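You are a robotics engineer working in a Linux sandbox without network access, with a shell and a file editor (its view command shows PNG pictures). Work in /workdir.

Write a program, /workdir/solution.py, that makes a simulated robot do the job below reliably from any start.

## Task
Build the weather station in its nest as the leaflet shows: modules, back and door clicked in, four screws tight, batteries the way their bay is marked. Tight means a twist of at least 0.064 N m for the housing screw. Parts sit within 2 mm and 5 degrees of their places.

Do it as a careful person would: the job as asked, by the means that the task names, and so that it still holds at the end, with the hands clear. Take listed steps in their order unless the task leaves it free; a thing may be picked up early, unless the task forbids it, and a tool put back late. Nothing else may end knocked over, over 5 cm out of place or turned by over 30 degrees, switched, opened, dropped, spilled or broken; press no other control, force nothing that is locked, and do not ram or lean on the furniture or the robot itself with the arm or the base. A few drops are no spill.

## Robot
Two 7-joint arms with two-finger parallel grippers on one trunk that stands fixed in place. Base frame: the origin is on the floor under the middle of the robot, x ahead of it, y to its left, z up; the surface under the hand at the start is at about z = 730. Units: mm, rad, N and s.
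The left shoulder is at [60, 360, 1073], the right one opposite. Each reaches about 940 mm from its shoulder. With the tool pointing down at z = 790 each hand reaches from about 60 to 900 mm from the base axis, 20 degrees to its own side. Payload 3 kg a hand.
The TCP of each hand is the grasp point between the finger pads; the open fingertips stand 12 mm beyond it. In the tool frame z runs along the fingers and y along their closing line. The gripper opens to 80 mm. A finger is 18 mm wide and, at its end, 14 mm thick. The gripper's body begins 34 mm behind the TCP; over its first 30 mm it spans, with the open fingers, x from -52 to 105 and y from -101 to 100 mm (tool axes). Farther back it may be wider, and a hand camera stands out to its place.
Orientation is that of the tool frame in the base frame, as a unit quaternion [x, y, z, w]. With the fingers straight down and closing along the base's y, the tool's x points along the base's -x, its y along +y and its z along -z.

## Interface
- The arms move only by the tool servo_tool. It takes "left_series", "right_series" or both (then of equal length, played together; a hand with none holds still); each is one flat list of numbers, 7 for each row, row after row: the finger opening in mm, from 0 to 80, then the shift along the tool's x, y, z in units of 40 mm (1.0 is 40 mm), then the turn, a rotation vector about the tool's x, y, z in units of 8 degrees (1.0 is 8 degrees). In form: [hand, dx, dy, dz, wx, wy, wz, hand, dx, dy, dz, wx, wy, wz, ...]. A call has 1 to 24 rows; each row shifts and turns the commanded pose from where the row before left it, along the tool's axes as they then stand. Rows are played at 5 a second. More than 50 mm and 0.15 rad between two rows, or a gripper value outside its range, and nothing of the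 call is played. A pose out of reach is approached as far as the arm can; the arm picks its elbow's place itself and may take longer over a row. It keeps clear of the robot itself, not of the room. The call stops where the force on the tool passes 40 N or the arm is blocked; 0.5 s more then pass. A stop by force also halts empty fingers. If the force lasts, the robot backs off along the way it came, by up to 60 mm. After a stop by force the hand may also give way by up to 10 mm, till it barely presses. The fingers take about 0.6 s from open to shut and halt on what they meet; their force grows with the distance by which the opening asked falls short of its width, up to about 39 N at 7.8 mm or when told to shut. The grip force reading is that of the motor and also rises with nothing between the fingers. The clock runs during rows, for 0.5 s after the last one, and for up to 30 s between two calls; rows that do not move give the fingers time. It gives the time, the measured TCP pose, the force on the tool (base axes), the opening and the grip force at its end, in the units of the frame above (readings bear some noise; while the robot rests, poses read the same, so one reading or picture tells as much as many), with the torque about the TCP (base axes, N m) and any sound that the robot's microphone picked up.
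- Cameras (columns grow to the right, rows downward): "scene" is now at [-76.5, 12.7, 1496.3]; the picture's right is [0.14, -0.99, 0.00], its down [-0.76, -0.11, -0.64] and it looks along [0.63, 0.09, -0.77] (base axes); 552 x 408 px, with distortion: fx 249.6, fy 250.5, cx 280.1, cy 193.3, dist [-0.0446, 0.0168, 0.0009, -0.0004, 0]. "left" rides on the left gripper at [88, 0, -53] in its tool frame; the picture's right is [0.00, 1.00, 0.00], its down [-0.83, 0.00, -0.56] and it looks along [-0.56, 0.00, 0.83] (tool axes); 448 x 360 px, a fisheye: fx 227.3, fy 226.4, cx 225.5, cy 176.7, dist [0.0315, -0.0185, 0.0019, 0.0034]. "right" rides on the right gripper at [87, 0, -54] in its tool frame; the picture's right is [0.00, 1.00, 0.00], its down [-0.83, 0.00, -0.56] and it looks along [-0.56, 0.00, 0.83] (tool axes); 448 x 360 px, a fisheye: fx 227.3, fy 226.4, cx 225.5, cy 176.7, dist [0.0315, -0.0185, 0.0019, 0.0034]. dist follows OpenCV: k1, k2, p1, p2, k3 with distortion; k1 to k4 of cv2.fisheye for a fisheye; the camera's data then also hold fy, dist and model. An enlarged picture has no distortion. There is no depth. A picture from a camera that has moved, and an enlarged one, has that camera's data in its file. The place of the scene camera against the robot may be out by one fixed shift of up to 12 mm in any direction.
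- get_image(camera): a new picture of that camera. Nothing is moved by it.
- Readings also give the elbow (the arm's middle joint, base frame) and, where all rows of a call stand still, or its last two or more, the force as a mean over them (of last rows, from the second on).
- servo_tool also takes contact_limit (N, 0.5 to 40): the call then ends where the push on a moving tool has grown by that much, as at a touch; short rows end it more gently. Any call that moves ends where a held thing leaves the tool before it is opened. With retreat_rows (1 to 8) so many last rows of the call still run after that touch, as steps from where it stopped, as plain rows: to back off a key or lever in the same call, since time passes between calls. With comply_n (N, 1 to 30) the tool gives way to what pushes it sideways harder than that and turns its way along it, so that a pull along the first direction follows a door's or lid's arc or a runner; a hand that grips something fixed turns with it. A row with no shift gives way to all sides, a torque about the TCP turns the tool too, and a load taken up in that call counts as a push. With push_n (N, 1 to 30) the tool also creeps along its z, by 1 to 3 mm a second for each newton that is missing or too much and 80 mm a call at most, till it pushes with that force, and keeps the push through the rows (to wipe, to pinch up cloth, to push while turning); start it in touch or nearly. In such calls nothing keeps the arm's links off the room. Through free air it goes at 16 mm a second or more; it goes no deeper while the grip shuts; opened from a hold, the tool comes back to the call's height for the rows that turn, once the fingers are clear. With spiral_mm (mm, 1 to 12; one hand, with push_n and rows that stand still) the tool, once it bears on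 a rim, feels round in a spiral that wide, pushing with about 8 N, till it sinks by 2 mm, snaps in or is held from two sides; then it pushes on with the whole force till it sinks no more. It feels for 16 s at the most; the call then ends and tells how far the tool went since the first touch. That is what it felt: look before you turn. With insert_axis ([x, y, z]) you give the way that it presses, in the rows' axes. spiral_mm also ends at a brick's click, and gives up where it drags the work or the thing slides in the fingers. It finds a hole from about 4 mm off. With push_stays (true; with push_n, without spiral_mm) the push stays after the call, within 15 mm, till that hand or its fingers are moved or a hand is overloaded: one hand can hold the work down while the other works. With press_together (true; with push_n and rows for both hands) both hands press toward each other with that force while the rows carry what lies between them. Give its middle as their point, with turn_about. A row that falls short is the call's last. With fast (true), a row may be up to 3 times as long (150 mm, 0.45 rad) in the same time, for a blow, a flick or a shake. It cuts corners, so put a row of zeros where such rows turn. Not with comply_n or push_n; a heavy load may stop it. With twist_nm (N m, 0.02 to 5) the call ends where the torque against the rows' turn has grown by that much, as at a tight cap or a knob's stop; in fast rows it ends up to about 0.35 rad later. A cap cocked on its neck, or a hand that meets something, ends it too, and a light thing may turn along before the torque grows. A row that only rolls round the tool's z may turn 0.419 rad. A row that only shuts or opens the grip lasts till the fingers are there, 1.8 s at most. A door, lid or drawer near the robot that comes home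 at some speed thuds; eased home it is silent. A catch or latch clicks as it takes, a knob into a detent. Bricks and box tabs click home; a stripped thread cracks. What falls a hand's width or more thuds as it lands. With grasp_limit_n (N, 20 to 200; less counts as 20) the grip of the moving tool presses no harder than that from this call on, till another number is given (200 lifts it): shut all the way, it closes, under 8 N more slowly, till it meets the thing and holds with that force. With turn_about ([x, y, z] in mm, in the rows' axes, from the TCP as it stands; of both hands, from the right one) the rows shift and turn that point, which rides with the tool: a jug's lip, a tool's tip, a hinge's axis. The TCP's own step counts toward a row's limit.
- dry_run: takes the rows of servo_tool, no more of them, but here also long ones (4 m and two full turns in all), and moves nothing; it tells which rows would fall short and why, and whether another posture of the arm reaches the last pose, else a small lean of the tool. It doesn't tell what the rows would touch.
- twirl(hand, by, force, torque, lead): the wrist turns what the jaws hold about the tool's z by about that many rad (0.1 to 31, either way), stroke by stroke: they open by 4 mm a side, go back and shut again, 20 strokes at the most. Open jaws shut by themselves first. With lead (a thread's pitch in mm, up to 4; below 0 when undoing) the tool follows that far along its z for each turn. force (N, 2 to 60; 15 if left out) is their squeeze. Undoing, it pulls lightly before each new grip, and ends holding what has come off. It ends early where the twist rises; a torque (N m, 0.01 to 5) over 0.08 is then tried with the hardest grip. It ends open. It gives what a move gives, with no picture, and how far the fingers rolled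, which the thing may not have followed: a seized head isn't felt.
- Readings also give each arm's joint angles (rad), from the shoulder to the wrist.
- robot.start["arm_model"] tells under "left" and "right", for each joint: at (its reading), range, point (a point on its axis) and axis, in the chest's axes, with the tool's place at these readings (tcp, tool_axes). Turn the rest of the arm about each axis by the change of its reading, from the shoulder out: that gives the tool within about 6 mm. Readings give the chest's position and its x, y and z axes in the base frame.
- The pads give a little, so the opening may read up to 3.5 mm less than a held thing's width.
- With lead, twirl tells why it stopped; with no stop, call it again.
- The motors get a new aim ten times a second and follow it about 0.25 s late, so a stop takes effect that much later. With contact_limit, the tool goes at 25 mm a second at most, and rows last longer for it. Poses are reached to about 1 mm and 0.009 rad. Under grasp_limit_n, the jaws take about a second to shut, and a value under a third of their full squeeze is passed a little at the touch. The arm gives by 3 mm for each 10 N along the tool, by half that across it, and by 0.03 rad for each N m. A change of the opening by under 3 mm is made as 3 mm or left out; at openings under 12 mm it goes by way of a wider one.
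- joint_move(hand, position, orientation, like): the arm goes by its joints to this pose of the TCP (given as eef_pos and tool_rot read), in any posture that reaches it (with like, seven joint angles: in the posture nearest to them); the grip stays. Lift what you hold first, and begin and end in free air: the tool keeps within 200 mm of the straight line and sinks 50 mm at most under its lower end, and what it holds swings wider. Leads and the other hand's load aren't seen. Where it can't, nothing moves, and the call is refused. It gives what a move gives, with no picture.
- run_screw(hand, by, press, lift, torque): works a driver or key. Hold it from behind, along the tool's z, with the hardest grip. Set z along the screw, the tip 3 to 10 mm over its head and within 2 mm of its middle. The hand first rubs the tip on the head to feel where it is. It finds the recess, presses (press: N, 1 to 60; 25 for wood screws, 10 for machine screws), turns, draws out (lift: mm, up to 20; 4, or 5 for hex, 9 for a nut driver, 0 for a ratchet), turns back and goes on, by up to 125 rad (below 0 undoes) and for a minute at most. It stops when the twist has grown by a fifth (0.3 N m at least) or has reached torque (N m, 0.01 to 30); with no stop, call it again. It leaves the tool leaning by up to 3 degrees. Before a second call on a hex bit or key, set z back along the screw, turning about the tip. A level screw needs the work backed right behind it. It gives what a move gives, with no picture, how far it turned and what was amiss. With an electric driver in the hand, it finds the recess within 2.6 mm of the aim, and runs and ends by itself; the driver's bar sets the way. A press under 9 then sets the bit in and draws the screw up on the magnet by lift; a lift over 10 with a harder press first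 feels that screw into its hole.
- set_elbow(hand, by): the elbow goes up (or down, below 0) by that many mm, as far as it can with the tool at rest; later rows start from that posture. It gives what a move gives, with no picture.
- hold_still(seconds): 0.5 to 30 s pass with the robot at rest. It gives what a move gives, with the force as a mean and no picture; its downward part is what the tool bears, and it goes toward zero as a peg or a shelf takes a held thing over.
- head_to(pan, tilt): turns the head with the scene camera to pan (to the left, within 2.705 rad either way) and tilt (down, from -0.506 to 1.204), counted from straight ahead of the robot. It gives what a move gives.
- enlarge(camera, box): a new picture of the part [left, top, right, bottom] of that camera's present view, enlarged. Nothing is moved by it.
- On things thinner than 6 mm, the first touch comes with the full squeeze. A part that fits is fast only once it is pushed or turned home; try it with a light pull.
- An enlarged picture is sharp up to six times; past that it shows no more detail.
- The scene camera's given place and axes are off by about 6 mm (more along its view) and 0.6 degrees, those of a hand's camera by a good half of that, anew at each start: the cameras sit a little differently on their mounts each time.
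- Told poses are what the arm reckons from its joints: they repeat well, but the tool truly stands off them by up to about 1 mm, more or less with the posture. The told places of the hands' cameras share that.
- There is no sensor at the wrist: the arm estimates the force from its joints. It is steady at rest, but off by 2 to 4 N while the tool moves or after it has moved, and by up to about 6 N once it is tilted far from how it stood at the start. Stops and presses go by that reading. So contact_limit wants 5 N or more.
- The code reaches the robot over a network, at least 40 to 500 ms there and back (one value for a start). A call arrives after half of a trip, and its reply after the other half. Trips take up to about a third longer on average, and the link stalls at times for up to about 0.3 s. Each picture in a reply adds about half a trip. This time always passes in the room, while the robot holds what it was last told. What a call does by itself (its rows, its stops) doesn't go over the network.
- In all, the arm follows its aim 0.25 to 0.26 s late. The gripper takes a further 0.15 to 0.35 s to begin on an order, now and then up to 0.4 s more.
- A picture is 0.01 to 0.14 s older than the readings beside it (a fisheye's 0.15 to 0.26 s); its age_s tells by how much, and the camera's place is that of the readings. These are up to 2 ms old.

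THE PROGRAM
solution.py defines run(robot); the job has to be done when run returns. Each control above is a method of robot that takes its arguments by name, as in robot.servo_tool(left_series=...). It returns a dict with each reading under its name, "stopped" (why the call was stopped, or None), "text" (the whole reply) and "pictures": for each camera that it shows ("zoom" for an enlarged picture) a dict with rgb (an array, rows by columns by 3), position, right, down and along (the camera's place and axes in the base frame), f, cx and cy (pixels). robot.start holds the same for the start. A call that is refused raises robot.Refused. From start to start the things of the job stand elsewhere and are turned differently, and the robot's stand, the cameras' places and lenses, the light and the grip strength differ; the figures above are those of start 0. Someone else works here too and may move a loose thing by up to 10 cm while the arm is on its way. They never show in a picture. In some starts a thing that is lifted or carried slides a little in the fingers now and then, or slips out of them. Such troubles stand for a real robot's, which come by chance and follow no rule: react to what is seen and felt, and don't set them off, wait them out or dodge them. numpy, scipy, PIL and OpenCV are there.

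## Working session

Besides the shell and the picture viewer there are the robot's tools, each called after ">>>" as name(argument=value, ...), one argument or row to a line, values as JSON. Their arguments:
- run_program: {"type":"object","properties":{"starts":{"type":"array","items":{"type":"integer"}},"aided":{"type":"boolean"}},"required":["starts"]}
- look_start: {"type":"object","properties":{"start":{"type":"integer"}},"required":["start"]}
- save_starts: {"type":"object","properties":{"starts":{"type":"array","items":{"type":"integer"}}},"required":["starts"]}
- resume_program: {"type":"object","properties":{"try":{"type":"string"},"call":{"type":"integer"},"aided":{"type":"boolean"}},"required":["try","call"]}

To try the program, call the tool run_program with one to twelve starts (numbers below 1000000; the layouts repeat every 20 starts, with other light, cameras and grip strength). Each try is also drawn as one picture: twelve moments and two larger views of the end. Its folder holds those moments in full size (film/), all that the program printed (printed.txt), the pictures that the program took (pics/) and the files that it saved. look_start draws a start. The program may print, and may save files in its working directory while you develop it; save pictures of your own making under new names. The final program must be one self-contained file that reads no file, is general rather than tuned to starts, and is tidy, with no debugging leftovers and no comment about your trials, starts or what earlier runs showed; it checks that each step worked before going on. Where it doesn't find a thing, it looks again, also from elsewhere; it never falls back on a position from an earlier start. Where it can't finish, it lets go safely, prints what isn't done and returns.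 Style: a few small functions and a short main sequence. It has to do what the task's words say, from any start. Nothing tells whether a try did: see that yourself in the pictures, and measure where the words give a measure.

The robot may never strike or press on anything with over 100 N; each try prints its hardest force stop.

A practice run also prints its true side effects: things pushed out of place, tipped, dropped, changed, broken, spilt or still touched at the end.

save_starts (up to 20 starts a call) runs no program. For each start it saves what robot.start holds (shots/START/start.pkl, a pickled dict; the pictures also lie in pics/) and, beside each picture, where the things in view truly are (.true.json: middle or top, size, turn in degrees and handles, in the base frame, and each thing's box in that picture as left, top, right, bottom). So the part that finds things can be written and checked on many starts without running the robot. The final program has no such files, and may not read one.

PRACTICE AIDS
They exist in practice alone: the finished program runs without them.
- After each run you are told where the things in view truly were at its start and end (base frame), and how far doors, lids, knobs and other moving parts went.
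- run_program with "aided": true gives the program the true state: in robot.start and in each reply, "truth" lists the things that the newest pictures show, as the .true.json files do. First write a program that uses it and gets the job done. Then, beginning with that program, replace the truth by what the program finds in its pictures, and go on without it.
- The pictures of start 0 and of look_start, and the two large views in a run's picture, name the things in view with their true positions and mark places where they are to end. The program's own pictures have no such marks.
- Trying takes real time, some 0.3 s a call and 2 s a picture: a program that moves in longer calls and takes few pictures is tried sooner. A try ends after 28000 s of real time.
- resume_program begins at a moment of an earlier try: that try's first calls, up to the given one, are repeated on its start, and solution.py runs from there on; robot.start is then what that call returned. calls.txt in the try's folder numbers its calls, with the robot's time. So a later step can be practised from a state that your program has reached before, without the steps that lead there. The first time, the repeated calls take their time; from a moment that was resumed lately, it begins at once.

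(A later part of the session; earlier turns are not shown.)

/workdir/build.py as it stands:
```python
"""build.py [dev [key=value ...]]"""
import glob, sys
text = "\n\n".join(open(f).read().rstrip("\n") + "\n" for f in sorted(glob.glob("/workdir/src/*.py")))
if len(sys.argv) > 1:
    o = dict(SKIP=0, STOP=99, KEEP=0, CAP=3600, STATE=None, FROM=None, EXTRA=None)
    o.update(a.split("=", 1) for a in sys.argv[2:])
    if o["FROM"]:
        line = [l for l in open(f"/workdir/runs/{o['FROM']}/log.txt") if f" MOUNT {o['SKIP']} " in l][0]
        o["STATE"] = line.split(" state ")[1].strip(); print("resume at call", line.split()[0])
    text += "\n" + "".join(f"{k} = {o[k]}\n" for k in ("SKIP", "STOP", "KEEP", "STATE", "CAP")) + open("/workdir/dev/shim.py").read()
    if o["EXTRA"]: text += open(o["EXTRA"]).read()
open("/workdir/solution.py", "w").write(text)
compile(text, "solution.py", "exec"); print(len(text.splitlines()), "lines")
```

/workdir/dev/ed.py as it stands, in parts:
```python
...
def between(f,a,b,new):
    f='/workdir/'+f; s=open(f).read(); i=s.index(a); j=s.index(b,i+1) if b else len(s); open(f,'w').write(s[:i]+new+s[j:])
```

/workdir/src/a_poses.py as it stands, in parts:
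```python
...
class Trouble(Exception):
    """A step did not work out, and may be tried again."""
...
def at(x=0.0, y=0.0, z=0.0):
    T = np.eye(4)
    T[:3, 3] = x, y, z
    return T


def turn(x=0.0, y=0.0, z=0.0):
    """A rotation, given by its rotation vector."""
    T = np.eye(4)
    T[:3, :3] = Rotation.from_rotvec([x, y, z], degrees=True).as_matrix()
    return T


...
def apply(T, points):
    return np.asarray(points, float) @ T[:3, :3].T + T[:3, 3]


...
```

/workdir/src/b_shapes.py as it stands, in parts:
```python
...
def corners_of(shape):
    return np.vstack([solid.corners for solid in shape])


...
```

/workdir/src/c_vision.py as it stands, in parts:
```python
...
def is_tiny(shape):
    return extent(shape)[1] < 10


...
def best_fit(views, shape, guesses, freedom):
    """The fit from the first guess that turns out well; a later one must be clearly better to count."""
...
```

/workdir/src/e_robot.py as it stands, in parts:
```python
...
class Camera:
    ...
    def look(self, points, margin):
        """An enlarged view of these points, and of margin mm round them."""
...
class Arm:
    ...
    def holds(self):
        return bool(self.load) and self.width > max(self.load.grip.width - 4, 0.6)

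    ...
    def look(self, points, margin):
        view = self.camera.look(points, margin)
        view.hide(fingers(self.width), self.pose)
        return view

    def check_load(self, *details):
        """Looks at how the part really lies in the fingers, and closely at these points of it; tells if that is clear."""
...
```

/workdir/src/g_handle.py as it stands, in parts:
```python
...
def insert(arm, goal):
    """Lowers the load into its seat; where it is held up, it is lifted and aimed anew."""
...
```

```bash
cd /workdir && cat src/f_*.py
```

```text
# ------------------------------------------------- finding things

def square(middle, half):
    return np.array([(*corner, 0) for corner in rect(2 * half, 2 * half)]) + middle


def middle_of(shape, pose):
    return apply(pose, extent(shape)[0])


def in_nest(cell, points, margin=0):
    return (abs(apply(inv(cell.station), points)[..., :2]) < (50 + margin, 125 + margin)).all(-1)


def hover(arm, point, yaw, extra=0.0, aside=np.eye(4)):
    """Brings the hand over a point, or as near to that as it gets."""
    tool = hand_at((*point[:2], 0), yaw) @ aside
    arm.travel(arm.within_reach(at(z=arm.clear_height(tool) + extra) @ tool))


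def feel_level(arm, station):
    """How much higher than expected the shut fingers meet the nest's plate."""
    tool = hand_at(apply(station, (-48, 40, TIP + 1.3)), 0)
    arm.grip(0)
    arm.travel(at(z=50) @ tool)
    excess = arm.lower(at(z=-6) @ tool, 15) - 6
    arm.rise()
    return excess


def spot_station(cell):
    cell.park()
    view = cell.head.look(square(cell.station[:3, 3], 330), 0)
    return best_match(view, NEST, [cell.station @ turn(z=yaw) for yaw in range(-40, 41, 4)], 220)


def get_bearings(cell):
    """Finds the station, and corrects each camera and hand so that all of them have it at the same place."""
    seen = cell.station = spot_station(cell)
    for arm in cell.arms:
        arm.grip(60)
        hover(arm, cell.station[:3, 3], 0, 130)
        view = arm.look(apply(cell.station, corners_of(NEST)), 50)
        rough = best_match(view, NEST, [cell.station @ turn(z=yaw) for yaw in range(-6, 7, 2)], 60)
        views = [view for yaw in (0, -90, -180) for view in close_views(arm, FRONT, rough, yaw * arm.side)]
        correction, station = calibrate(views, rough)
        if fit(views, FRONT, station, np.ones(6))[1] < 0.5:
            raise Trouble("the station is not seen clearly")
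        if arm is cell.arms[0]:
            cell.station = station
        excess = feel_level(arm, station) * UP
        arm.camera.correction = arm.camera.correction @ at(*excess @ views[0].camera[:3, :3]) @ correction
        arm.camera.shift = at(*(cell.station - station)[:3, 3] - excess) @ arm.camera.shift
    cell.head.shift = at(*(cell.station - seen)[:3, 3]) @ cell.head.shift


@dataclass
class Sighting:
    """What is seen of a part, where, and how sure that is."""
    shape: list
    pose: np.ndarray
    score: float = 0.0

    @property
    def middle(self):
        return middle_of(self.shape, self.pose)


def likeliest(sightings, count):
    """The best of these that lie apart."""
    best = []
    for new in sorted(sightings, key=lambda sighting: -sighting.score):
        if len(best) < count and all(norm((new.middle - old.middle)[:2]) > 8 for old in best):
            best.append(new)
    return best


def leeway(shape):
    """How far a guess at a loose thing may be out. A tiny one shows too little to tell its height and slant."""
    return np.array([4, 4, 0.1, 0.3, 0.3, 8] if is_tiny(shape) else [4, 4, 3, 3, 3, 6])


def sightings(cell, view, part, spots, reach):
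    """Where round the spots the view seems to show a loose part of this kind.

    One that has been in hand may have fallen: it may lie any way up, and on the station."""
    view, fallen = copy.deepcopy(view), part.name in cell.first_taken
    view.hide(FLOOR, at(*cell.station[:3, 3]))
    for other, pose in cell.seated:
        if other is part:
            view.hide(part.shape, cell.station @ pose)
    for name, other in cell.last_seen.items():
        if name != part.name:
            view.hide(other.shape, other.pose)
    rests, places = part.rests or resting(part.shape, 0), [(*spot[:2], MAT) for spot in spots]
    if fallen:
        rests = rests + resting(part.shape, *part.tumbles)
        places += [(x, y, z + dz) for x, y, z in places if in_nest(cell, (x, y, z), reach) for dz in (14, 28, 42)]
    else:
        view.image[view.draw(NEST, cell.station)[0] == 0] = np.nan
    found = []
    for shape, rest in rests:
        yaws = range(0, 360, 4 if is_long(shape) else 10)
        matches = [Sighting(shape, pose, score) for place in places for score, pose in
                   search(view, shape, [at(*place) @ turn(z=yaw) @ rest for yaw in yaws], reach)]
        for seen in likeliest(matches, 25):
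            on_station = fallen and in_nest(cell, seen.middle, 10)
            seen.score *= 0.8 if on_station and not is_tiny(shape) else aloneness(view, shape, seen.pose)
            found += [seen] * (shape is not RACKED or not on_station)
    found = sorted(found, key=lambda seen: -seen.score)[:12]
    for seen in found:
        seen.score *= np.sqrt(fit([view], seen.shape, seen.pose, np.array([3, 3, 3, 4, 4, 6]), (3, 2, 1.2, 0.8))[1])
    return found


def likely_spots(cell, part):
    """Where the part was last, then where the head's camera seems to show it, then all over the bench.

    That camera hardly shows a tiny part, which is first looked for in front of the station."""
    if part.name in cell.last_seen:
        yield cell.last_seen[part.name].middle
        del cell.last_seen[part.name]
    tiles = [apply(cell.station, (x, y, -7)) for y in (0, -220, 220, -440, 440) for x in (-110, 110)]
    if is_tiny(part.shape):
        yield tiles[0]
    cell.park()
    views = [cell.head.look(square(tile, 115 + extent(part.shape)[1]), 0) for tile in tiles]
    found = [seen for view, tile in zip(views, tiles) for seen in sightings(cell, view, part, [tile], 115)]
    yield from [seen.middle for seen in likeliest(found, 3)] + tiles


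def close_views(arm, shape, pose, yaw):
    """Two views of a thing, or of each end of a long one, with the hand turned as it will work there."""
    corners, middle = corners_of(shape), extent(shape)[0]
    length = np.eye(3)[np.ptp(corners, axis=0).argmax()] * (np.ptp(corners, axis=0).max() / 2 - 25)
    views = []
    for spot in apply(pose, [middle - length, middle + length] if is_long(shape) else [middle]):
        for extra, aside in ((20, at(-55, 25)), (0, at())):
            hover(arm, spot, yaw, extra, aside)
            views.append(arm.look(spot, 48))
    return views


def varied(shape, pose, moves):
    pivot = at(*middle_of(shape, pose))
    return [pivot @ move @ inv(pivot) @ pose for move in moves]


def identify(views, guess, eye):
    """Checks in close views what was seen from the eye; it may lie higher or lower, and aslant unless it is tiny."""
    shape, middle = guess.shape, guess.middle
    sight = (middle - eye) / (middle - eye)[2]
    tilts = [(0, 0)] if is_tiny(shape) else [(0, 0), (14, 0), (-14, 0), (0, 14), (0, -14)]
    moves = [at(*dz * sight) @ turn(*tilt) for tilt in tilts for dz in (0, -8, 8, 4)]
    pose, quality = best_fit(views, shape, varied(shape, guess.pose, moves), leeway(shape))
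    if is_tiny(shape):
        alone = np.mean([aloneness(view, shape, pose) for view in views])
        return Sighting(shape, pose, 1.5 * quality * alone + min(guess.score, 0.3) / 2)
    moves = [at(), at(4), at(-4), at(0, 4), at(0, -4), turn(z=12), turn(z=-12)]
    for _ in range(2):
        pose, quality = best_fit(views, shape, varied(shape, pose, moves), leeway(shape))
    return Sighting(shape, pose, quality - 0.03)


def find(cell, part):
    """A loose part, and views of what lies round it."""
    for spot in likely_spots(cell, part):
        arm = min(cell.arms, key=lambda arm: norm(spot - arm.shoulder))
        hover(arm, spot, arm.bearing(at(*spot)), 90)
        wide = arm.look(square(spot, 115 + extent(part.shape)[1]), 0)
        guesses = [cell.last_seen[part.name]] if part.name in cell.last_seen else []
        guesses += sightings(cell, wide, part, patch(spot, 80, 80).reshape(-1, 3), 42)
        least = 0.1 if is_tiny(part.shape) else 0.07
        for guess in likeliest([guess for guess in guesses if guess.score > least], 3):
            views = close_views(arm, guess.shape, guess.pose, arm.bearing(at(*guess.middle)))
            seen = max((identify(views, rival, wide.camera[:3, 3]) for rival in guesses
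                        if norm((rival.middle - guess.middle)[:2]) < 12), key=lambda seen: seen.score)
            if seen.score > 0.5:
                cell.last_seen[part.name] = Sighting(seen.shape, seen.pose)
                for view in [wide, *views]:
                    view.hide(seen.shape, seen.pose)
                return seen, [wide, *views]
    raise Lost(f"no {part.name} is to be found")


def locate(arm, seat, yaw):
    """Measures the seat's base from where the hand will work; gives the seat's pose."""
    cell, base = arm.cell, seat.base
    guess = cell.station @ base.pose
    shape, pose = (base.shape, guess) if is_long(seat.part.shape) else (seat.part.shape, guess @ seat.pose)
    views = close_views(arm, shape, pose, yaw)
    pose, quality = fit(views, base.shape, guess, np.array([3, 3, 1.5, 0.2, 0.2, 1]))
    if quality < 0.3:
        cell.station = spot_station(cell)
        raise Trouble("the station is not where it was")
    cell.station = pose @ inv(base.pose)
    return pose @ seat.pose
```

```bash
cd /workdir && cat src/g_*.py src/h_*.py
```

```text
# ------------------------------------------------- handling things

@dataclass
class Way:
    """A way to pick a part up; placer is the arm that will then fit it, if it needn't be shifted first."""
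    part: Part
    shape: list
    pose: np.ndarray
    grip: Grip
    arm: Arm
    pitch: float
    placer: Arm = None

    @property
    def tool(self):
        tips = self.pose @ self.grip.tips
        corner = 9 * abs(np.sin(np.radians(self.pitch)))
        return at(z=corner) @ hand_at(tips[:3, 3], yaw_of(tips)) @ turn(y=self.pitch) @ at(z=-TIP)

    @property
    def last_grip(self):
        return self.grip if self.grip.role == "fit" else self.part.grips[0]


def placing_tool(arm, part, held, goal):
    """The tool's pose that brings a part held like this to the goal, the easiest way round."""
    turns = (0, 180) if part.spin <= 180 else (0,)
    return min((goal @ turn(z=yaw) @ inv(held) for yaw in turns), key=arm.twist)


def planned_tool(arm, way, goal):
    return placing_tool(arm, way.part, at(z=TIP) @ inv(way.last_grip.tips), goal)


def shifting_grips(seen):
    """Grips from above all round a part, whichever way it lies, in which both pads meet it where it is widest."""
    corners = apply(seen.pose, corners_of(seen.shape))
    heading = np.degrees(np.arctan2(seen.pose[1, 0], seen.pose[0, 0]))
    for yaw in range(0, 360, 10):
        frame = hand_at((*seen.middle[:2], corners[:, 2].min() + 1), heading + yaw)
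        x, y, z = apply(inv(frame), corners).T
        sides = x[y < y.min() + 0.5], x[y > y.max() - 0.5]
        for along in np.linspace(-1, 1, 7) * (0.3 * np.ptp(x) + 4):
            if np.ptp(y) < 70 and all(side.min() - 6.5 < along < side.max() + 6.5 for side in sides):
                tips = frame @ at(along, (y.min() + y.max()) / 2)
                yield Grip("shift", inv(seen.pose) @ tips, 0, np.ptp(y) + 9, max(np.ptp(z) / 2, 1.5))


def ways_to_take(cell, part, seen, goal):
    grips = [(grip, spin) for grip in part.grips for spin in range(0, 360, part.spin)]
    for (grip, spin), arm in itertools.product(grips + [(grip, 0) for grip in shifting_grips(seen)], cell.arms):
        pose = seen.pose @ turn(z=spin)
        upright = -(pose @ grip.tips)[2, 2]
        ways = (Way(part, seen.shape, pose, grip, arm, pitch) for pitch in (0, 10, -10, 20, -20, 30, -30))
        if way := upright > 0.9 and next((way for way in ways if arm.reaches(way.tool)), None):
            placer, least = {"fit": (arm, 0.99), "pass": (arm.other, 0.96)}.get(grip.role, (None, 2))
            if upright > least and not way.pitch and placer.reaches(planned_tool(placer, way, goal)):
                way.placer = placer
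            yield way


def finger_room(way, height):
    """Points in the room that the open fingers need at this height over their tips; they thicken upward."""
    offsets = way.grip.opening / 2 + np.linspace(-1, 15 + 0.56 * height, 9)
    return apply(way.tool, [(x, y, TIP - height) for x in range(-10, 11, 5) for y in np.r_[offsets, -offsets]])


def crowding(way, views):
    """The share of the room for the fingers that other things take up."""
    cell, tips = way.arm.cell, finger_room(way, 0)
    knuckles = np.vstack([finger_room(way, height) for height in (8, 16, 24, 32)])
    bottom = apply(way.pose, corners_of(way.shape))[:, 2].min()
    if bottom < MAT + 4 and in_nest(cell, tips, 6).any():
        return 0.5
    for name, other in cell.last_seen.items():
        points = apply(inv(other.pose), knuckles)
        if name != way.part.name and any(((points > solid.corners.min(0)) & (points < solid.corners.max(0))).all(1).any()
                                         for solid in other.shape):
            return 0.5
    low = [colour for colour, top in (("wood", 0), ("mat", MAT), ("cream", MAT + 10)) if top < bottom + 4]
    return 1 - share_of(views, tips, *low)


def effort(way, views, goals):
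    """Lower for ways that lead straight to the goals, with room for the fingers and an easy wrist."""
    tool, placer, cell = way.tool, way.placer, way.arm.cell
    failures = sum((tool[:3, 1] @ other[:3, 1]) ** 4 for other in cell.blocked if norm((tool - other)[:3, 3]) < 15)
    crowded = crowding(way, views)
    cost = (min(10 * np.sqrt(crowded), 4.5) + crowded + 3 * failures + abs(way.pitch) / 20
            + (way.arm.twist(tool) / 180) ** 4)
    if not placer:
        off_middle = norm((apply(tool, (0, 0, TIP)) - middle_of(way.shape, way.pose))[:2])
        return cost + 2 + way.arm.stretch(tool) / 1000 + way.grip.opening / 100 + off_middle / 25
    ends = [planned_tool(placer, way, goal) for goal in goals]
    return (cost + (placer.twist(ends[0]) / 180) ** 4 + max(map(placer.stretch, [tool, *ends])) / 1000
            + 0.5 * np.mean([not placer.reaches(end) for end in ends]))


def choose(cell, part, goals):
    """Finds a part and a way to bring it to the first goal; if it lies badly, it is laid down elsewhere first."""
    for _ in range(4):
        seen, views = find(cell, part)
        ways = list(ways_to_take(cell, part, seen, goals[0]))
        if not ways:
            raise Lost(f"the {part.name} lies where no hand can take it")
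        way = min(ways, key=lambda way: effort(way, views, goals))
        if way.placer and not in_nest(cell, seen.middle):
            return way
        spots = free_spots(cell, part, seen.pose)
        take(way)
        lay_aside(way.arm, spots)
    raise Trouble(f"the {part.name} can't be brought to lie well")


def take(way):
    """Measures the part anew from where the hand will grip it, and lifts it."""
    arm, part = way.arm, way.part
    arm.grip(way.grip.opening)
    views = close_views(arm, way.shape, way.pose, yaw_of(way.tool))
    way.pose, quality = fit(views, way.shape, way.pose, leeway(way.shape) * 0.6)
    if quality < 0.25:
        raise Trouble(f"the {part.name} is no longer where it was")
    arm.travel(arm.over(way.tool))
    arm.cell.blocked.append(way.tool)
    height = np.ptp(apply(way.pose, corners_of(part.shape))[:, 2])
    if arm.lower(way.tool, max(height + 10, 32)) > way.grip.slack:
        raise Trouble(f"the fingers have no room at the {part.name}")
    arm.close_on(part, way.grip, way.pose)
    arm.cell.blocked.pop()
    arm.cell.first_taken.setdefault(part.name, way)
    arm.rise()
    arm.check_load()


def free_spots(cell, part, pose=None):
    """Spots of bare mat, each with the room that there is round it."""
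    cell.park()
    view = cell.head.look(apply(cell.station, [(x, y, -7) for x in (-190, 150) for y in (-420, 420)]), 60)
    if pose is not None:
        view.hide(part.shape, pose)
    rings = [prism("", disc(radius), 0).corners for radius in np.arange(3, extent(part.shape)[1] + 45, 3)]
    spots = [apply(cell.station, (x, y, -7)) for x in range(-150, 101, 25) for y in range(-375, 376, 25)]
    return [(spot, np.cumprod([share_of([view], spot + ring, "mat") for ring in rings]).mean()) for spot in spots]


def set_down(arm, spots):
    """Lays the load on the freest spot that both hands reach."""
    def tool_at(spot):
        tool = hand_at(spot, arm.easy_yaw(at(*spot))) @ turn(y=np.clip(-rotvec(arm.load.slip)[1], -18, 18))
        return at(z=arm.overhang(tool)) @ tool

    def cost(choice):
        stretch = max(hand.stretch(tool_at(choice[0])) for hand in arm.cell.arms)
        return -choice[1] + max(stretch - 600, 0) / 10000 + (stretch > 690)

    lay(arm, tool_at(min(spots, key=cost)[0]))


def lay(arm, tool):
    """Lowers the load till it lies, about where the tool has this pose, and lets go."""
    arm.travel(arm.over(tool))
    arm.lower(at(z=-2) @ tool, 14)
    let_go(arm)
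    arm.rise()


def let_go(arm):
    arm.cell.last_seen[arm.load.part.name] = Sighting(arm.load.part.shape, arm.pose @ arm.load.pose)
    arm.release()


def hand_over(giver, grip):
    """The hand with the grip for passing is held level; the other one meets it from above, or from across."""
    taker, part = giver.other, giver.load.part
    level_arm, level_grip = (taker, grip) if grip.role == "pass" else (giver, giver.load.grip)
    level = turn(x=-90 * level_arm.side) @ hand_at((0, 0, 0), -90 * level_arm.side)
    meeting = at(giver.cell.station[0, 3] - 100, 0, 930) @ level @ inv(level_grip.tips)
    giver.travel(meeting @ inv(giver.load.pose))
    giver.move(meeting @ inv(giver.load.pose))
    pose = giver.pose @ giver.load.pose
    tool = pose @ grip.tips @ at(z=-TIP)
    taker.grip(grip.opening)
    taker.travel(tool @ at(z=-60))
    try:
        if taker.lower(tool, 20, -tool[:3, 2]) > grip.slack:
            raise Trouble(f"the fingers have no room at the {part.name}")
        taker.close_on(part, grip, pose)
        giver.release()
    finally:
        empty = giver if taker.load else taker
        empty.go(empty.pose @ at(x=8))
        empty.go(empty.pose @ at(z=-60))
        empty.park()


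def fetch(way):
    take(way)
    if way.placer is not way.arm:
        hand_over(way.arm, way.last_grip)


def put_back(arm):
    """Lays the load down where it lay at first."""
    way = arm.cell.first_taken[arm.load.part.name]
    if arm.wound_up:
        arm.park()
    arm.check_load()
    if (arm.load.grip.role, way.grip.role) == ("fit", "pass"):
        hand_over(arm, way.grip)
        arm = arm.other
    lay(arm, way.pose @ inv(arm.load.pose))


def lay_aside(arm, spots=None):
    """Long things go back where they came from, small ones onto a free spot."""
    if is_long(arm.load.part.shape) and arm.cell.first_taken[arm.load.part.name].placer:
        put_back(arm)
    else:
        set_down(arm, spots or free_spots(arm.cell, arm.load.part))


def bring_over(arm, goal):
    """Carries the load over its goal; gives the tool's pose that puts it there.

    The load is checked askew, so that the edges of the housing aren't taken for its own."""
    part = arm.load.part
    tool = placing_tool(arm, part, arm.load.pose, goal)
    arm.travel(arm.over(min((tool @ turn(z=yaw) for yaw in (-15, 15)), key=arm.twist)))
    clear = arm.check_load()
    slip = arm.load.slip
    if not clear or abs(slip[0, 3]) > 5 or abs(slip[2, 3]) > 3 or norm(rotvec(slip)) > 7:
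        raise Trouble(f"the {part.name} has slid in the fingers")
    tool = placing_tool(arm, part, arm.load.pose, goal)
    arm.go(arm.over(tool))
    return tool


def insert(arm, goal):
    """Lowers the load into its seat; where it is held up, it is lifted and aimed anew."""
    part, arm.cell.clicked = arm.load.part, False
    for aside in [(0, 0)] * 2 + disc(0.8)[::6] + disc(1.6)[2::4]:
        excess = arm.lower(at(*aside, part.stop - 1.5) @ bring_over(arm, goal), 16) - 1.5
        if excess < part.slack or arm.cell.clicked:
            return
    raise Trouble(f"the {part.name} does not go in")


def slant_in(arm, goal):
    """Lowers a battery plus end first, and slides that end up to the wall so that the other one clears the rim."""
    insert(arm, goal @ at(z=-2.2) @ turn(x=7))
    arm.move(at(*goal[:3, 2] * 3.7) @ arm.pose)


def click_home(arm, tips):
    """Presses a part home with the shut fingers."""
    tool = min((tips @ turn(z=yaw) @ at(z=-TIP) for yaw in (0, 180)), key=arm.twist)
    arm.rise()
    arm.grip(0)
    arm.travel(arm.over(tool))
    arm.lower(tool, 12)
    arm.press()
    if not arm.cell.clicked:
        raise Trouble("it does not click home")


def thread(arm, goal):
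    """Turns a screw most of the way in with the fingers, three quarters of a turn at a time."""
    start = hand_at(goal[:3, 3] + (14.5 + TIP) * UP, arm.easy_yaw(goal) + 135)
    for _ in range(6):
        arm.go(start, unwind=True)
        arm.grip(0)
        if not 4.5 < arm.width < 9:
            raise Trouble("the screw does not stand in its hole")
        arm.roll(270, 15)
        arm.release()
        arm.roll(-wrap(yaw_of(start) - yaw_of(arm.pose), 135), 23)


def check_seated(arm, part, goal, yaw):
    """A part without a catch must be seen to lie in its seat, and square."""
    arm.rise()
    arm.grip(50)
    pose, quality = fit(close_views(arm, part.shape, goal, yaw), part.shape, goal, np.array([2, 2, 1.5, 1, 1, 2]))
    offset = middle_of(part.shape, pose) - middle_of(part.shape, goal)
    if quality < 0.25 or norm(rotvec(inv(goal) @ pose)) > 4 or norm(offset[:2]) > 2.5 or offset[2] > 3:
        raise Trouble(f"the {part.name} is not in its seat")
# ------------------------------------------------- the job

def free_hands(cell):
    """Lifts the hands from the work, and lays down whatever they hold."""
    for arm in cell.arms:
        if arm.load and not arm.holds():
            let_go(arm)
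        arm.rise()
    for arm in cell.arms:
        if arm.load:
            lay_aside(arm)


def persist(cell, step, *arguments):
    """Does a step, and begins it anew when something goes wrong."""
    for _ in range(12):
        try:
            free_hands(cell)
            result, cell.wary = step(cell, *arguments), False
            return result
        except Trouble as trouble:
            print(f"Trying again: {trouble}.")
    raise Lost("it went wrong again and again")


def mount(cell, seat):
    part, goal = seat.part, cell.station @ seat.base.pose @ seat.pose
    way = choose(cell, part, [goal])
    arm, yaw = way.placer, yaw_of(planned_tool(way.placer, way, goal))
    goal = locate(arm, seat, yaw)
    fetch(way)
    (slant_in if part is battery else insert)(arm, goal)
    arm.release()
    cell.last_seen[part.name] = Sighting(part.shape, goal, score=part is not screw)
    if part is screw:
        thread(arm, goal)
    elif seat.press is None:
        check_seated(arm, part, goal, yaw)
    elif not cell.clicked:
        click_home(arm, goal @ inv(seat.pose) @ seat.press)
    cell.seated.append((part, seat.base.pose @ seat.pose))
    del cell.last_seen[part.name], cell.first_taken[part.name]


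def drive(arm, seat, aside):
    """Sets the bit on a screw and turns it; gives why that ended, if it did before all turns were made.

    The dark bit is first measured beside the station, where the bench is bright."""
    beside = arm.cell.station @ at(-85, seat.pose[1, 3])
    yaw = arm.easy_yaw(beside) + 30
    hover(arm, beside[:3, 3], yaw)
    if not arm.check_load([(0, 0, 5)]) or norm(arm.load.pose[:2, 3]) > 12 or arm.load.slip[2, 3] > 10:
        raise Trouble("the screwdriver has slid in the fingers")
    over_head = apply(locate(arm, seat, yaw), (0, 0, 16 + 7))
    arm.lower(hand_at(over_head, yaw) @ at(*aside) @ at(*-arm.load.pose[:3, 3]), 3)
    return arm.cell.call("run_screw", hand=arm.name, by=15, press=10, lift=4, torque=0.08)["stopped"]


def tighten(arm, seat):
    """Drives a screw till the twist rises; where the bit misses its recess, the aim is shifted a little."""
    aims = [(0, 0), (0, 0), (-1.5, 0), (1.5, 0), (0, 0)]
    for _ in range(10):
        stopped = drive(arm, seat, aims[0])
        if "twist has grown" in str(stopped):
            return
        aims = aims[bool(stopped):]
        if not aims:
            break
    raise Trouble("a screw does not come tight")


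def tighten_all(cell, loose):
    """Tightens those of the loose screws that one hand reaches."""
    goals = [cell.station @ seat.base.pose @ seat.pose @ at(z=20) for seat in loose]
    way = choose(cell, driver, goals)
    fetch(way)
    for seat, goal in list(zip(loose, goals)):
        if way.placer.reaches(planned_tool(way.placer, way, goal)):
            tighten(way.placer, seat)
            loose[:] = [other for other in loose if other is not seat]


def return_driver(cell):
    """Sees to it that the screwdriver lies where it lay at first."""
    ends = [(0, 0, 0), (0, 0, 200)]
    for _ in range(3):
        way = choose(cell, driver, [cell.station @ at(z=50)])
        if norm(apply(way.pose, ends) - apply(cell.first_taken[driver.name].pose, ends), axis=1).max() < 25:
            return
        take(way)
        put_back(way.arm)
    raise Trouble("the screwdriver is not in its place")


def battery_seats(cell):
    """Reads the bay's marks: the plus end of each cell goes where its picture is copper."""
    bay = cell.station @ IN_BACK.pose @ at(0, BAY_Y, 7)
    arm = min(cell.arms, key=lambda arm: arm.stretch(bay @ DOWN))
    hover(arm, bay[:3, 3], -90 * arm.side, 40, at(x=-75))
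    view = arm.look(bay[:3, 3], 40)
    seats = []
    for x in BAY_X:
        ends = [apply(bay, [(x + dx, end * y, 0) for dx in range(-4, 5) for y in range(8, 20)]) for end in (-1, 1)]
        copper = [np.nanmean(view.sample(view.project(end)[None])[..., 2]) for end in ends]
        if not abs(copper[0] - copper[1]) > 0.1:
            raise Trouble("the marks in the bay can't be read")
        pose = at(x, BAY_Y, 14.5) @ turn(z=180 * np.argmax(copper)) @ turn(x=90)
        seats.append(Seat(battery, IN_BACK, pose, hand_at((x - 2 * np.sign(x), BAY_Y, 21.5), 0)))
    return seats


def find_station(cell):
    persist(cell, get_bearings)


def fit_housing(cell):
    for seat in HOUSING_SEATS:
        persist(cell, mount, seat)


def fit_screws(cell):
    persist(cell, find, driver)
    for seat in SCREW_SEATS:
        persist(cell, mount, seat)
    loose = list(SCREW_SEATS)
    while loose:
        persist(cell, tighten_all, loose)
    persist(cell, return_driver)


def fit_batteries(cell):
    for seat in persist(cell, battery_seats) + [DOOR_SEAT]:
        persist(cell, mount, seat)


def run(robot):
    cell = Cell(robot)
    stages = [("finding the station", find_station), ("the inner parts and the back", fit_housing),
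              ("the screws", fit_screws), ("the batteries and the door", fit_batteries)]
    try:
        while stages:
            stages[0][1](cell)
            stages.pop(0)
        print("The weather station is built.")
    except (Trouble, Lost, robot.Refused) as reason:
        print(f"Stopped, because {reason}. Not done: {'; '.join(name for name, _ in stages)}.")
    try:
        free_hands(cell)
        cell.park()
    except (Trouble, robot.Refused) as reason:
        print(f"The hands are not parked, because {reason}.")
```

```bash
cd /workdir && cat dev/ed.py && cat dev/shim.py && cat dev/lg.sh
```

```text
def sub(f,a,b,n=1):
    f='/workdir/'+f; s=open(f).read(); assert s.count(a)>=1,(f,a); open(f,'w').write(s.replace(a,b) if n==0 else s.replace(a,b,n))
def between(f,a,b,new):
    f='/workdir/'+f; s=open(f).read(); i=s.index(a); j=s.index(b,i+1) if b else len(s); open(f,'w').write(s[:i]+new+s[j:])


# ================= development shim (not part of the final program) =================
import time as _time, pickle as _pickle, traceback as _tb
np.set_printoptions(precision=1, suppress=True, linewidth=200)
_S = dict(n=0, t=0.0, truth=[], log=None, cell=None, k=0)
_NAMES = {id(v): k for k, v in globals().items() if k in
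          'FRONT NEST GLASS BACKLIGHT SPEAKER BOARD PRESSURE RADIO KEYS BACK SCREW BATTERY DOOR DRIVER RACKED'.split()}
_TRUE = dict(FRONT='front housing', NEST='front housing', GLASS='display glass', BACKLIGHT='backlight panel', SPEAKER='speaker', BOARD='main board', PRESSURE='pressure module',
             RADIO='radio module', KEYS='key block', BACK='back housing', SCREW='housing screw', BATTERY='copper battery', DOOR='battery door', DRIVER='screwdriver', RACKED='housing screw', SCREW_HEAD='housing screw')
def _log(*a):
    if _S['log'] is None: _S['log'] = open('log.txt', 'w')
    _S['log'].write('#%d %.0fs ' % (_S['n'], _S['t']) + ' '.join(str(x) for x in a) + '\n'); _S['log'].flush()
def _ps(T):
    l, y = lean_and_yaw(T); return '%s lean%s yaw%.1f' % (T[:3, 3], l[:2], y)
def _ts(T):
    l, y = lean_and_yaw(T @ DOWN); return '%s lean%s yaw%.0f' % (T[:3, 3], l[:2], y)
class _Robot:
    def __init__(s, r): s.r, s.Refused, s.start = r, r.Refused, r.start
    def __getattr__(s, name):
        def f(**k):
            _S['n'] += 1
            if _S['t'] > CAP: raise SystemError('dev cap')
            rep = getattr(s.r, name)(**k)
            _S['t'] = rep.get('time', _S['t'])
            if rep.get('truth') and rep.get('pictures'): _S['truth'] = rep['truth']
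            extra = [l for l in rep['text'].split('\n') if not l.startswith(('left_', 'right_', 'time', 'chest', 'head'))]
            if name not in ('enlarge', 'get_image') and (name != 'servo_tool' or 'push_n' in k or 'twist_nm' in k or any('joints allow' not in l and 'stops so far' not in l for l in extra)):
                h = k.get('hand') or ('left' if 'left_series' in k else 'right')
                _log('   ', name, h, k.get('push_n', ''), rep.get(h + '_eef_pos'), 'F', rep.get(h + '_contact_force'), 'T', rep.get(h + '_wrist_torque'), ' | '.join(l for l in extra if 'joints allow' not in l)[:300])
            return rep
        return f
def _rgb(view):
    L, a, b = np.moveaxis(np.nan_to_num(view.image, nan=-1), -1, 0); rg = L + b / 3
    return np.clip((np.exp(np.dstack([rg - b, rg - a / 2, rg + a / 2])) - .1) * 255, 0, 255).astype(np.uint8)
def _overlay(views, shape, pose, tag):
    ims = []
    for view in views:
        im = (255 * (_rgb(view) / 255.) ** .7).astype(np.uint8)
        for u in view.project(apply(pose, outline_points(view,shape,pose,4*view.grain_at(apply(pose,corners_of(shape))))[0])): cv2.circle(im, tuple(np.int32(u * 16)), 8, (0, 0, 255), -1, cv2.LINE_AA, 4)
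        for u in find_edges(view, shape, pose, .8).found: cv2.circle(im, tuple(np.int32(u * 16)), 6, (0, 255, 0), -1, cv2.LINE_AA, 4)
        ims.append(cv2.resize(im, (int(im.shape[1] * 448 / im.shape[0]), 448)))
    cv2.imwrite('f%04d_%s.jpg' % (_S['n'], tag), np.hstack(ims), [cv2.IMWRITE_JPEG_QUALITY, 85])
def _truth(name, point):
    c = [t for t in _S['truth'] if _TRUE[name] in t['name'] and 'rest' not in t['name']]
    if not c: return ''
    t = min(c, key=lambda t: norm(np.array(t['centre']) - point))
    return 'TRUE d=%s yaw%s tilt%s' % (point - t['centre'], t['yaw'], t['tilt'])
def _wrap(name, post, owner=None):
    old = getattr(owner, name) if owner else globals()[name]
    def new(*a, **k):
        r = old(*a, **k)
        try: post(r, *a, **k)
        except Exception: _log('shim error', _tb.format_exc()[-300:])
        return r
    if owner: setattr(owner, name, new)
    else: globals()[name] = new
import sys as _sys
def _keep(who, name, views, guess, r, more=None):
    with open('keep.pkl', 'ab') as f: _pickle.dump(dict(n=_S['n'], k=_S['k'], who=who, name=name, views=[dict(v.info, camera=v.camera) for v in views], guess=guess, result=r, more=more, truth=_S['truth']), f)
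def _looked(v, cam, points, margin): v.info = dict(n=_S['n'], cam=cam.name, tool=cam.shift @ cam.carrier(), corr=cam.correction, shift=cam.shift, mount=cam.mount, w=_S['cell'].reply.get(cam.name + '_opening'))
_wrap('look', _looked, Camera)
_wrap('call', lambda r, cell, *a, **k: _S.update(cell=cell), Cell)
def _fit(r, views, shape, guess, freedom, *a, **k):
    who = _sys._getframe(2).f_code.co_name; name = _NAMES[id(shape)]
    if who == 'sightings': return
    if who == 'best_fit': _log('      try q%.2f' % r[1], _ps(r[0])); return
    if who == 'identify': return
    if isinstance(guess, list): guess = guess[0]
    m = middle_of(shape, r[0]); d = m - middle_of(shape, guess)
    if who == 'check_load':
        _log('  fit', who, name, 'q%.2f' % r[1], 'moved', d, rotvec(r[0] @ inv(guess)))
    else: _log('  fit', who, name, 'q%.2f' % r[1], 'moved', d, rotvec(r[0] @ inv(guess)), _ps(r[0]), _truth(name, m))
    _overlay(views, shape, r[0], who + '_' + name)
    _keep(who, name, views, guess, r, freedom)
_wrap('fit', _fit)
_wrap('best_fit', _fit)
def _ident(r, views, guess, eye):
    name = _NAMES[id(r.shape)]; _keep('identify', name, views, guess.pose, (r.pose, r.score), eye)
    _log('  identify', views[0].info['cam'], name, 's%.2f q%.2f' % (guess.score, r.score), _ps(r.pose), _truth(name, r.middle)); _overlay(views, r.shape, r.pose, 'identify_' + name)
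_wrap('identify', _ident)
def _matches(r, cell, view, part, spot, reach):
    r = likeliest(r, 4); _keep('matches', _NAMES[id(part.shape)], [view], spot, [(m.score, m.pose) for m in r])
    s = ' '.join('%.2f%s' % (m.score, m.middle[:2].round()) for m in r)
    if _sys._getframe(2).f_code.co_name == 'find': _log('  hand matches', s)
    elif r and r[0].score > .15: _log('     head matches', s)
_wrap('sightings', _matches)
def _cal(r, nest, st):
    _log('calibrate', r[0][:3, 3], rotvec(r[0]).round(2).tolist(), _ps(r[1]), _truth('NEST', apply(r[1], (0, 0, 16))))
_wrap('feel_level', lambda r, *a: _log('level', r))
_wrap('calibrate', _cal)
_wrap('lower', lambda r, arm, goal, start, up=UP: _log('  lower', arm.name, 'left %.1f' % r, 'err', (arm.pose - goal)[:3, 3], rotvec(arm.pose @ inv(goal)), _ts(arm.pose), 'F', arm.cell.reply[arm.name + '_contact_force']), Arm)
_wrap('travel', lambda r, arm, goal: abs(arm.cell.reply[arm.name + '_joint angles'][2]) > 1.5 and _log('  POSTURE', arm.name, _ts(arm.pose), arm.cell.reply[arm.name + '_joint angles'], arm.cell.reply[arm.name + '_elbow']), Arm)
_wrap('close_on', lambda r, arm, part, grip, pose: _log('  gripped', arm.name, part.name, grip.role, 'w', arm.width, 'slip', arm.load.slip[:3, 3], rotvec(arm.load.slip)), Arm)
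_wrap('check_load', lambda r, arm, *d: _log('    slip', arm.load.slip[:3, 3], rotvec(arm.load.slip), 'w', arm.width, _truth(_NAMES[id(arm.load.part.shape)], middle_of(arm.load.part.shape, arm.pose @ arm.load.pose))), Arm)
_wrap('roll', lambda r, arm, a, s: a > 0 and abs(arm.reading('wrist_torque')[2]) > .45 and _log('      roll', round(a), 'yaw %.0f' % yaw_of(arm.pose), 'w', arm.width, arm.reading('wrist_torque'), arm.reading('joint angles')), Arm)
def _drove(r, arm, seat, aside):
    tip = inv(arm.cell.station @ seat.base.pose @ seat.pose @ at(z=16)) @ arm.pose @ arm.load.pose
    yaw = arm.easy_yaw(arm.cell.station @ at(-85, seat.pose[1, 3])) + 30
    T = [t for t in _S['truth'] if 'housing screw' in t['name'] and 'rest' not in t['name']]
    g = (arm.cell.station @ seat.base.pose @ seat.pose)[:3, 3]
    _log('  DROVE', seat.pose[:2, 3], 'aside', aside, 'tip in tool axes', tip[:3, 3] @ hand_at((0, 0, 0), yaw)[:3, :3], r, 'true', min(T, key=lambda t: norm(t['centre'] - g))['centre'] if T else '')
_wrap('drive', _drove)
_take, _mount, _Cell, _run, _persist = take, mount, Cell, run, persist
def take(way):
    _log(' TAKE', way.part.name, way.grip.role, way.arm.name, 'pitch', way.pitch, 'placer', way.placer and way.placer.name, 'twist %.0f stretch %.0f open %.0f' % (way.arm.twist(way.tool), way.arm.stretch(way.tool), way.grip.opening))
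    return _take(way)
def mount(cell, seat):
    k = _S['k']
    if k < SKIP:
        cell.seated.append((seat.part, seat.base.pose @ seat.pose)); _S['k'] += 1; return
    if k >= STOP: raise Lost('dev stop')
    _log('MOUNT', k, seat.part.name, 'state', repr([T.round(6).tolist() for T in [cell.station] + [T for c in (cell.head, cell.arms[0].camera, cell.arms[1].camera) for T in (c.shift, c.correction, c.mount)]]))
    _mount(cell, seat); _S['k'] += 1
_print = print
def print(*a):
    _log('PRINT', *a); _print('#%d k%d' % (_S['n'], _S['k']), *a)
if STATE:
    def get_bearings(cell):
        cell.station, *R = map(np.array, STATE)
        for k, c in enumerate((cell.head, cell.arms[0].camera, cell.arms[1].camera)): c.shift, c.correction, c.mount = R[3 * k:3 * k + 3]
def run(robot):
    t = _time.time()
    try: _run(_Robot(robot))
    except SystemError: print('dev cap')
    except Exception: print(_tb.format_exc()[-900:])
    print('real %.0f s, cpu %.0f s, sim %.0f s' % (_time.time() - t, _time.process_time(), _S['t']))
#!/bin/bash
# lg.sh RUN FROM TO : log lines between two call numbers
grep -v "try q\|head matches" /workdir/runs/$1/log.txt | sed 's/ state .*//' | awk -v a=${2:-0} -v b=${3:-99999} '{n=substr($1,2)+0; if(n>=a&&n<=b)print}' | cut -c1-${4:-200}
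```

```bash
cd /workdir && cp -r src src_bak4 && python3 - <<'E'
import sys; sys.path.insert(0,'dev')
from ed import *
between('src/e_robot.py','    def check_load(self','class Cell:','''    def check_load(self, *details):
        """Measures how the part really lies in the fingers, looking closely at these points of it.

        Tells whether that is known; of a tiny part, which shows little, the grip itself tells enough."""
        load, shape = self.load, self.load.part.shape
        if not self.holds():
            raise Trouble(f"the {load.part.name} has slipped out")
        views = [self.look(apply(self.pose @ load.pose, points), 12) for points in (corners_of(shape), *details)]
        for view in views:
            view.camera = self.camera.mount @ self.camera.correction
        slides = [at(), at(z=5), at(z=10), turn(x=2), turn(x=-2), turn(y=4), turn(y=-4), turn(y=12), turn(y=-12)]
        guesses = [load.gripped] + [slide @ load.pose for slide in slides if not is_tiny(shape)]
        pose, quality = best_fit(views, shape, guesses, np.array([0.4, 0.2, 1.2, 0.4, 2, 0.6]))
        if clear := quality > (0.5 if is_tiny(shape) else 0.35):
            load.pose = pose
        return clear or is_tiny(shape)


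''')
E
python3 build.py dev CAP=4500; awk 'length>120{print FILENAME": "FNR}' src/*.py
```

```text
1642 lines
src/c_vision.py: 13
src/d_parts.py: 73
src/g_handle.py: 77
```

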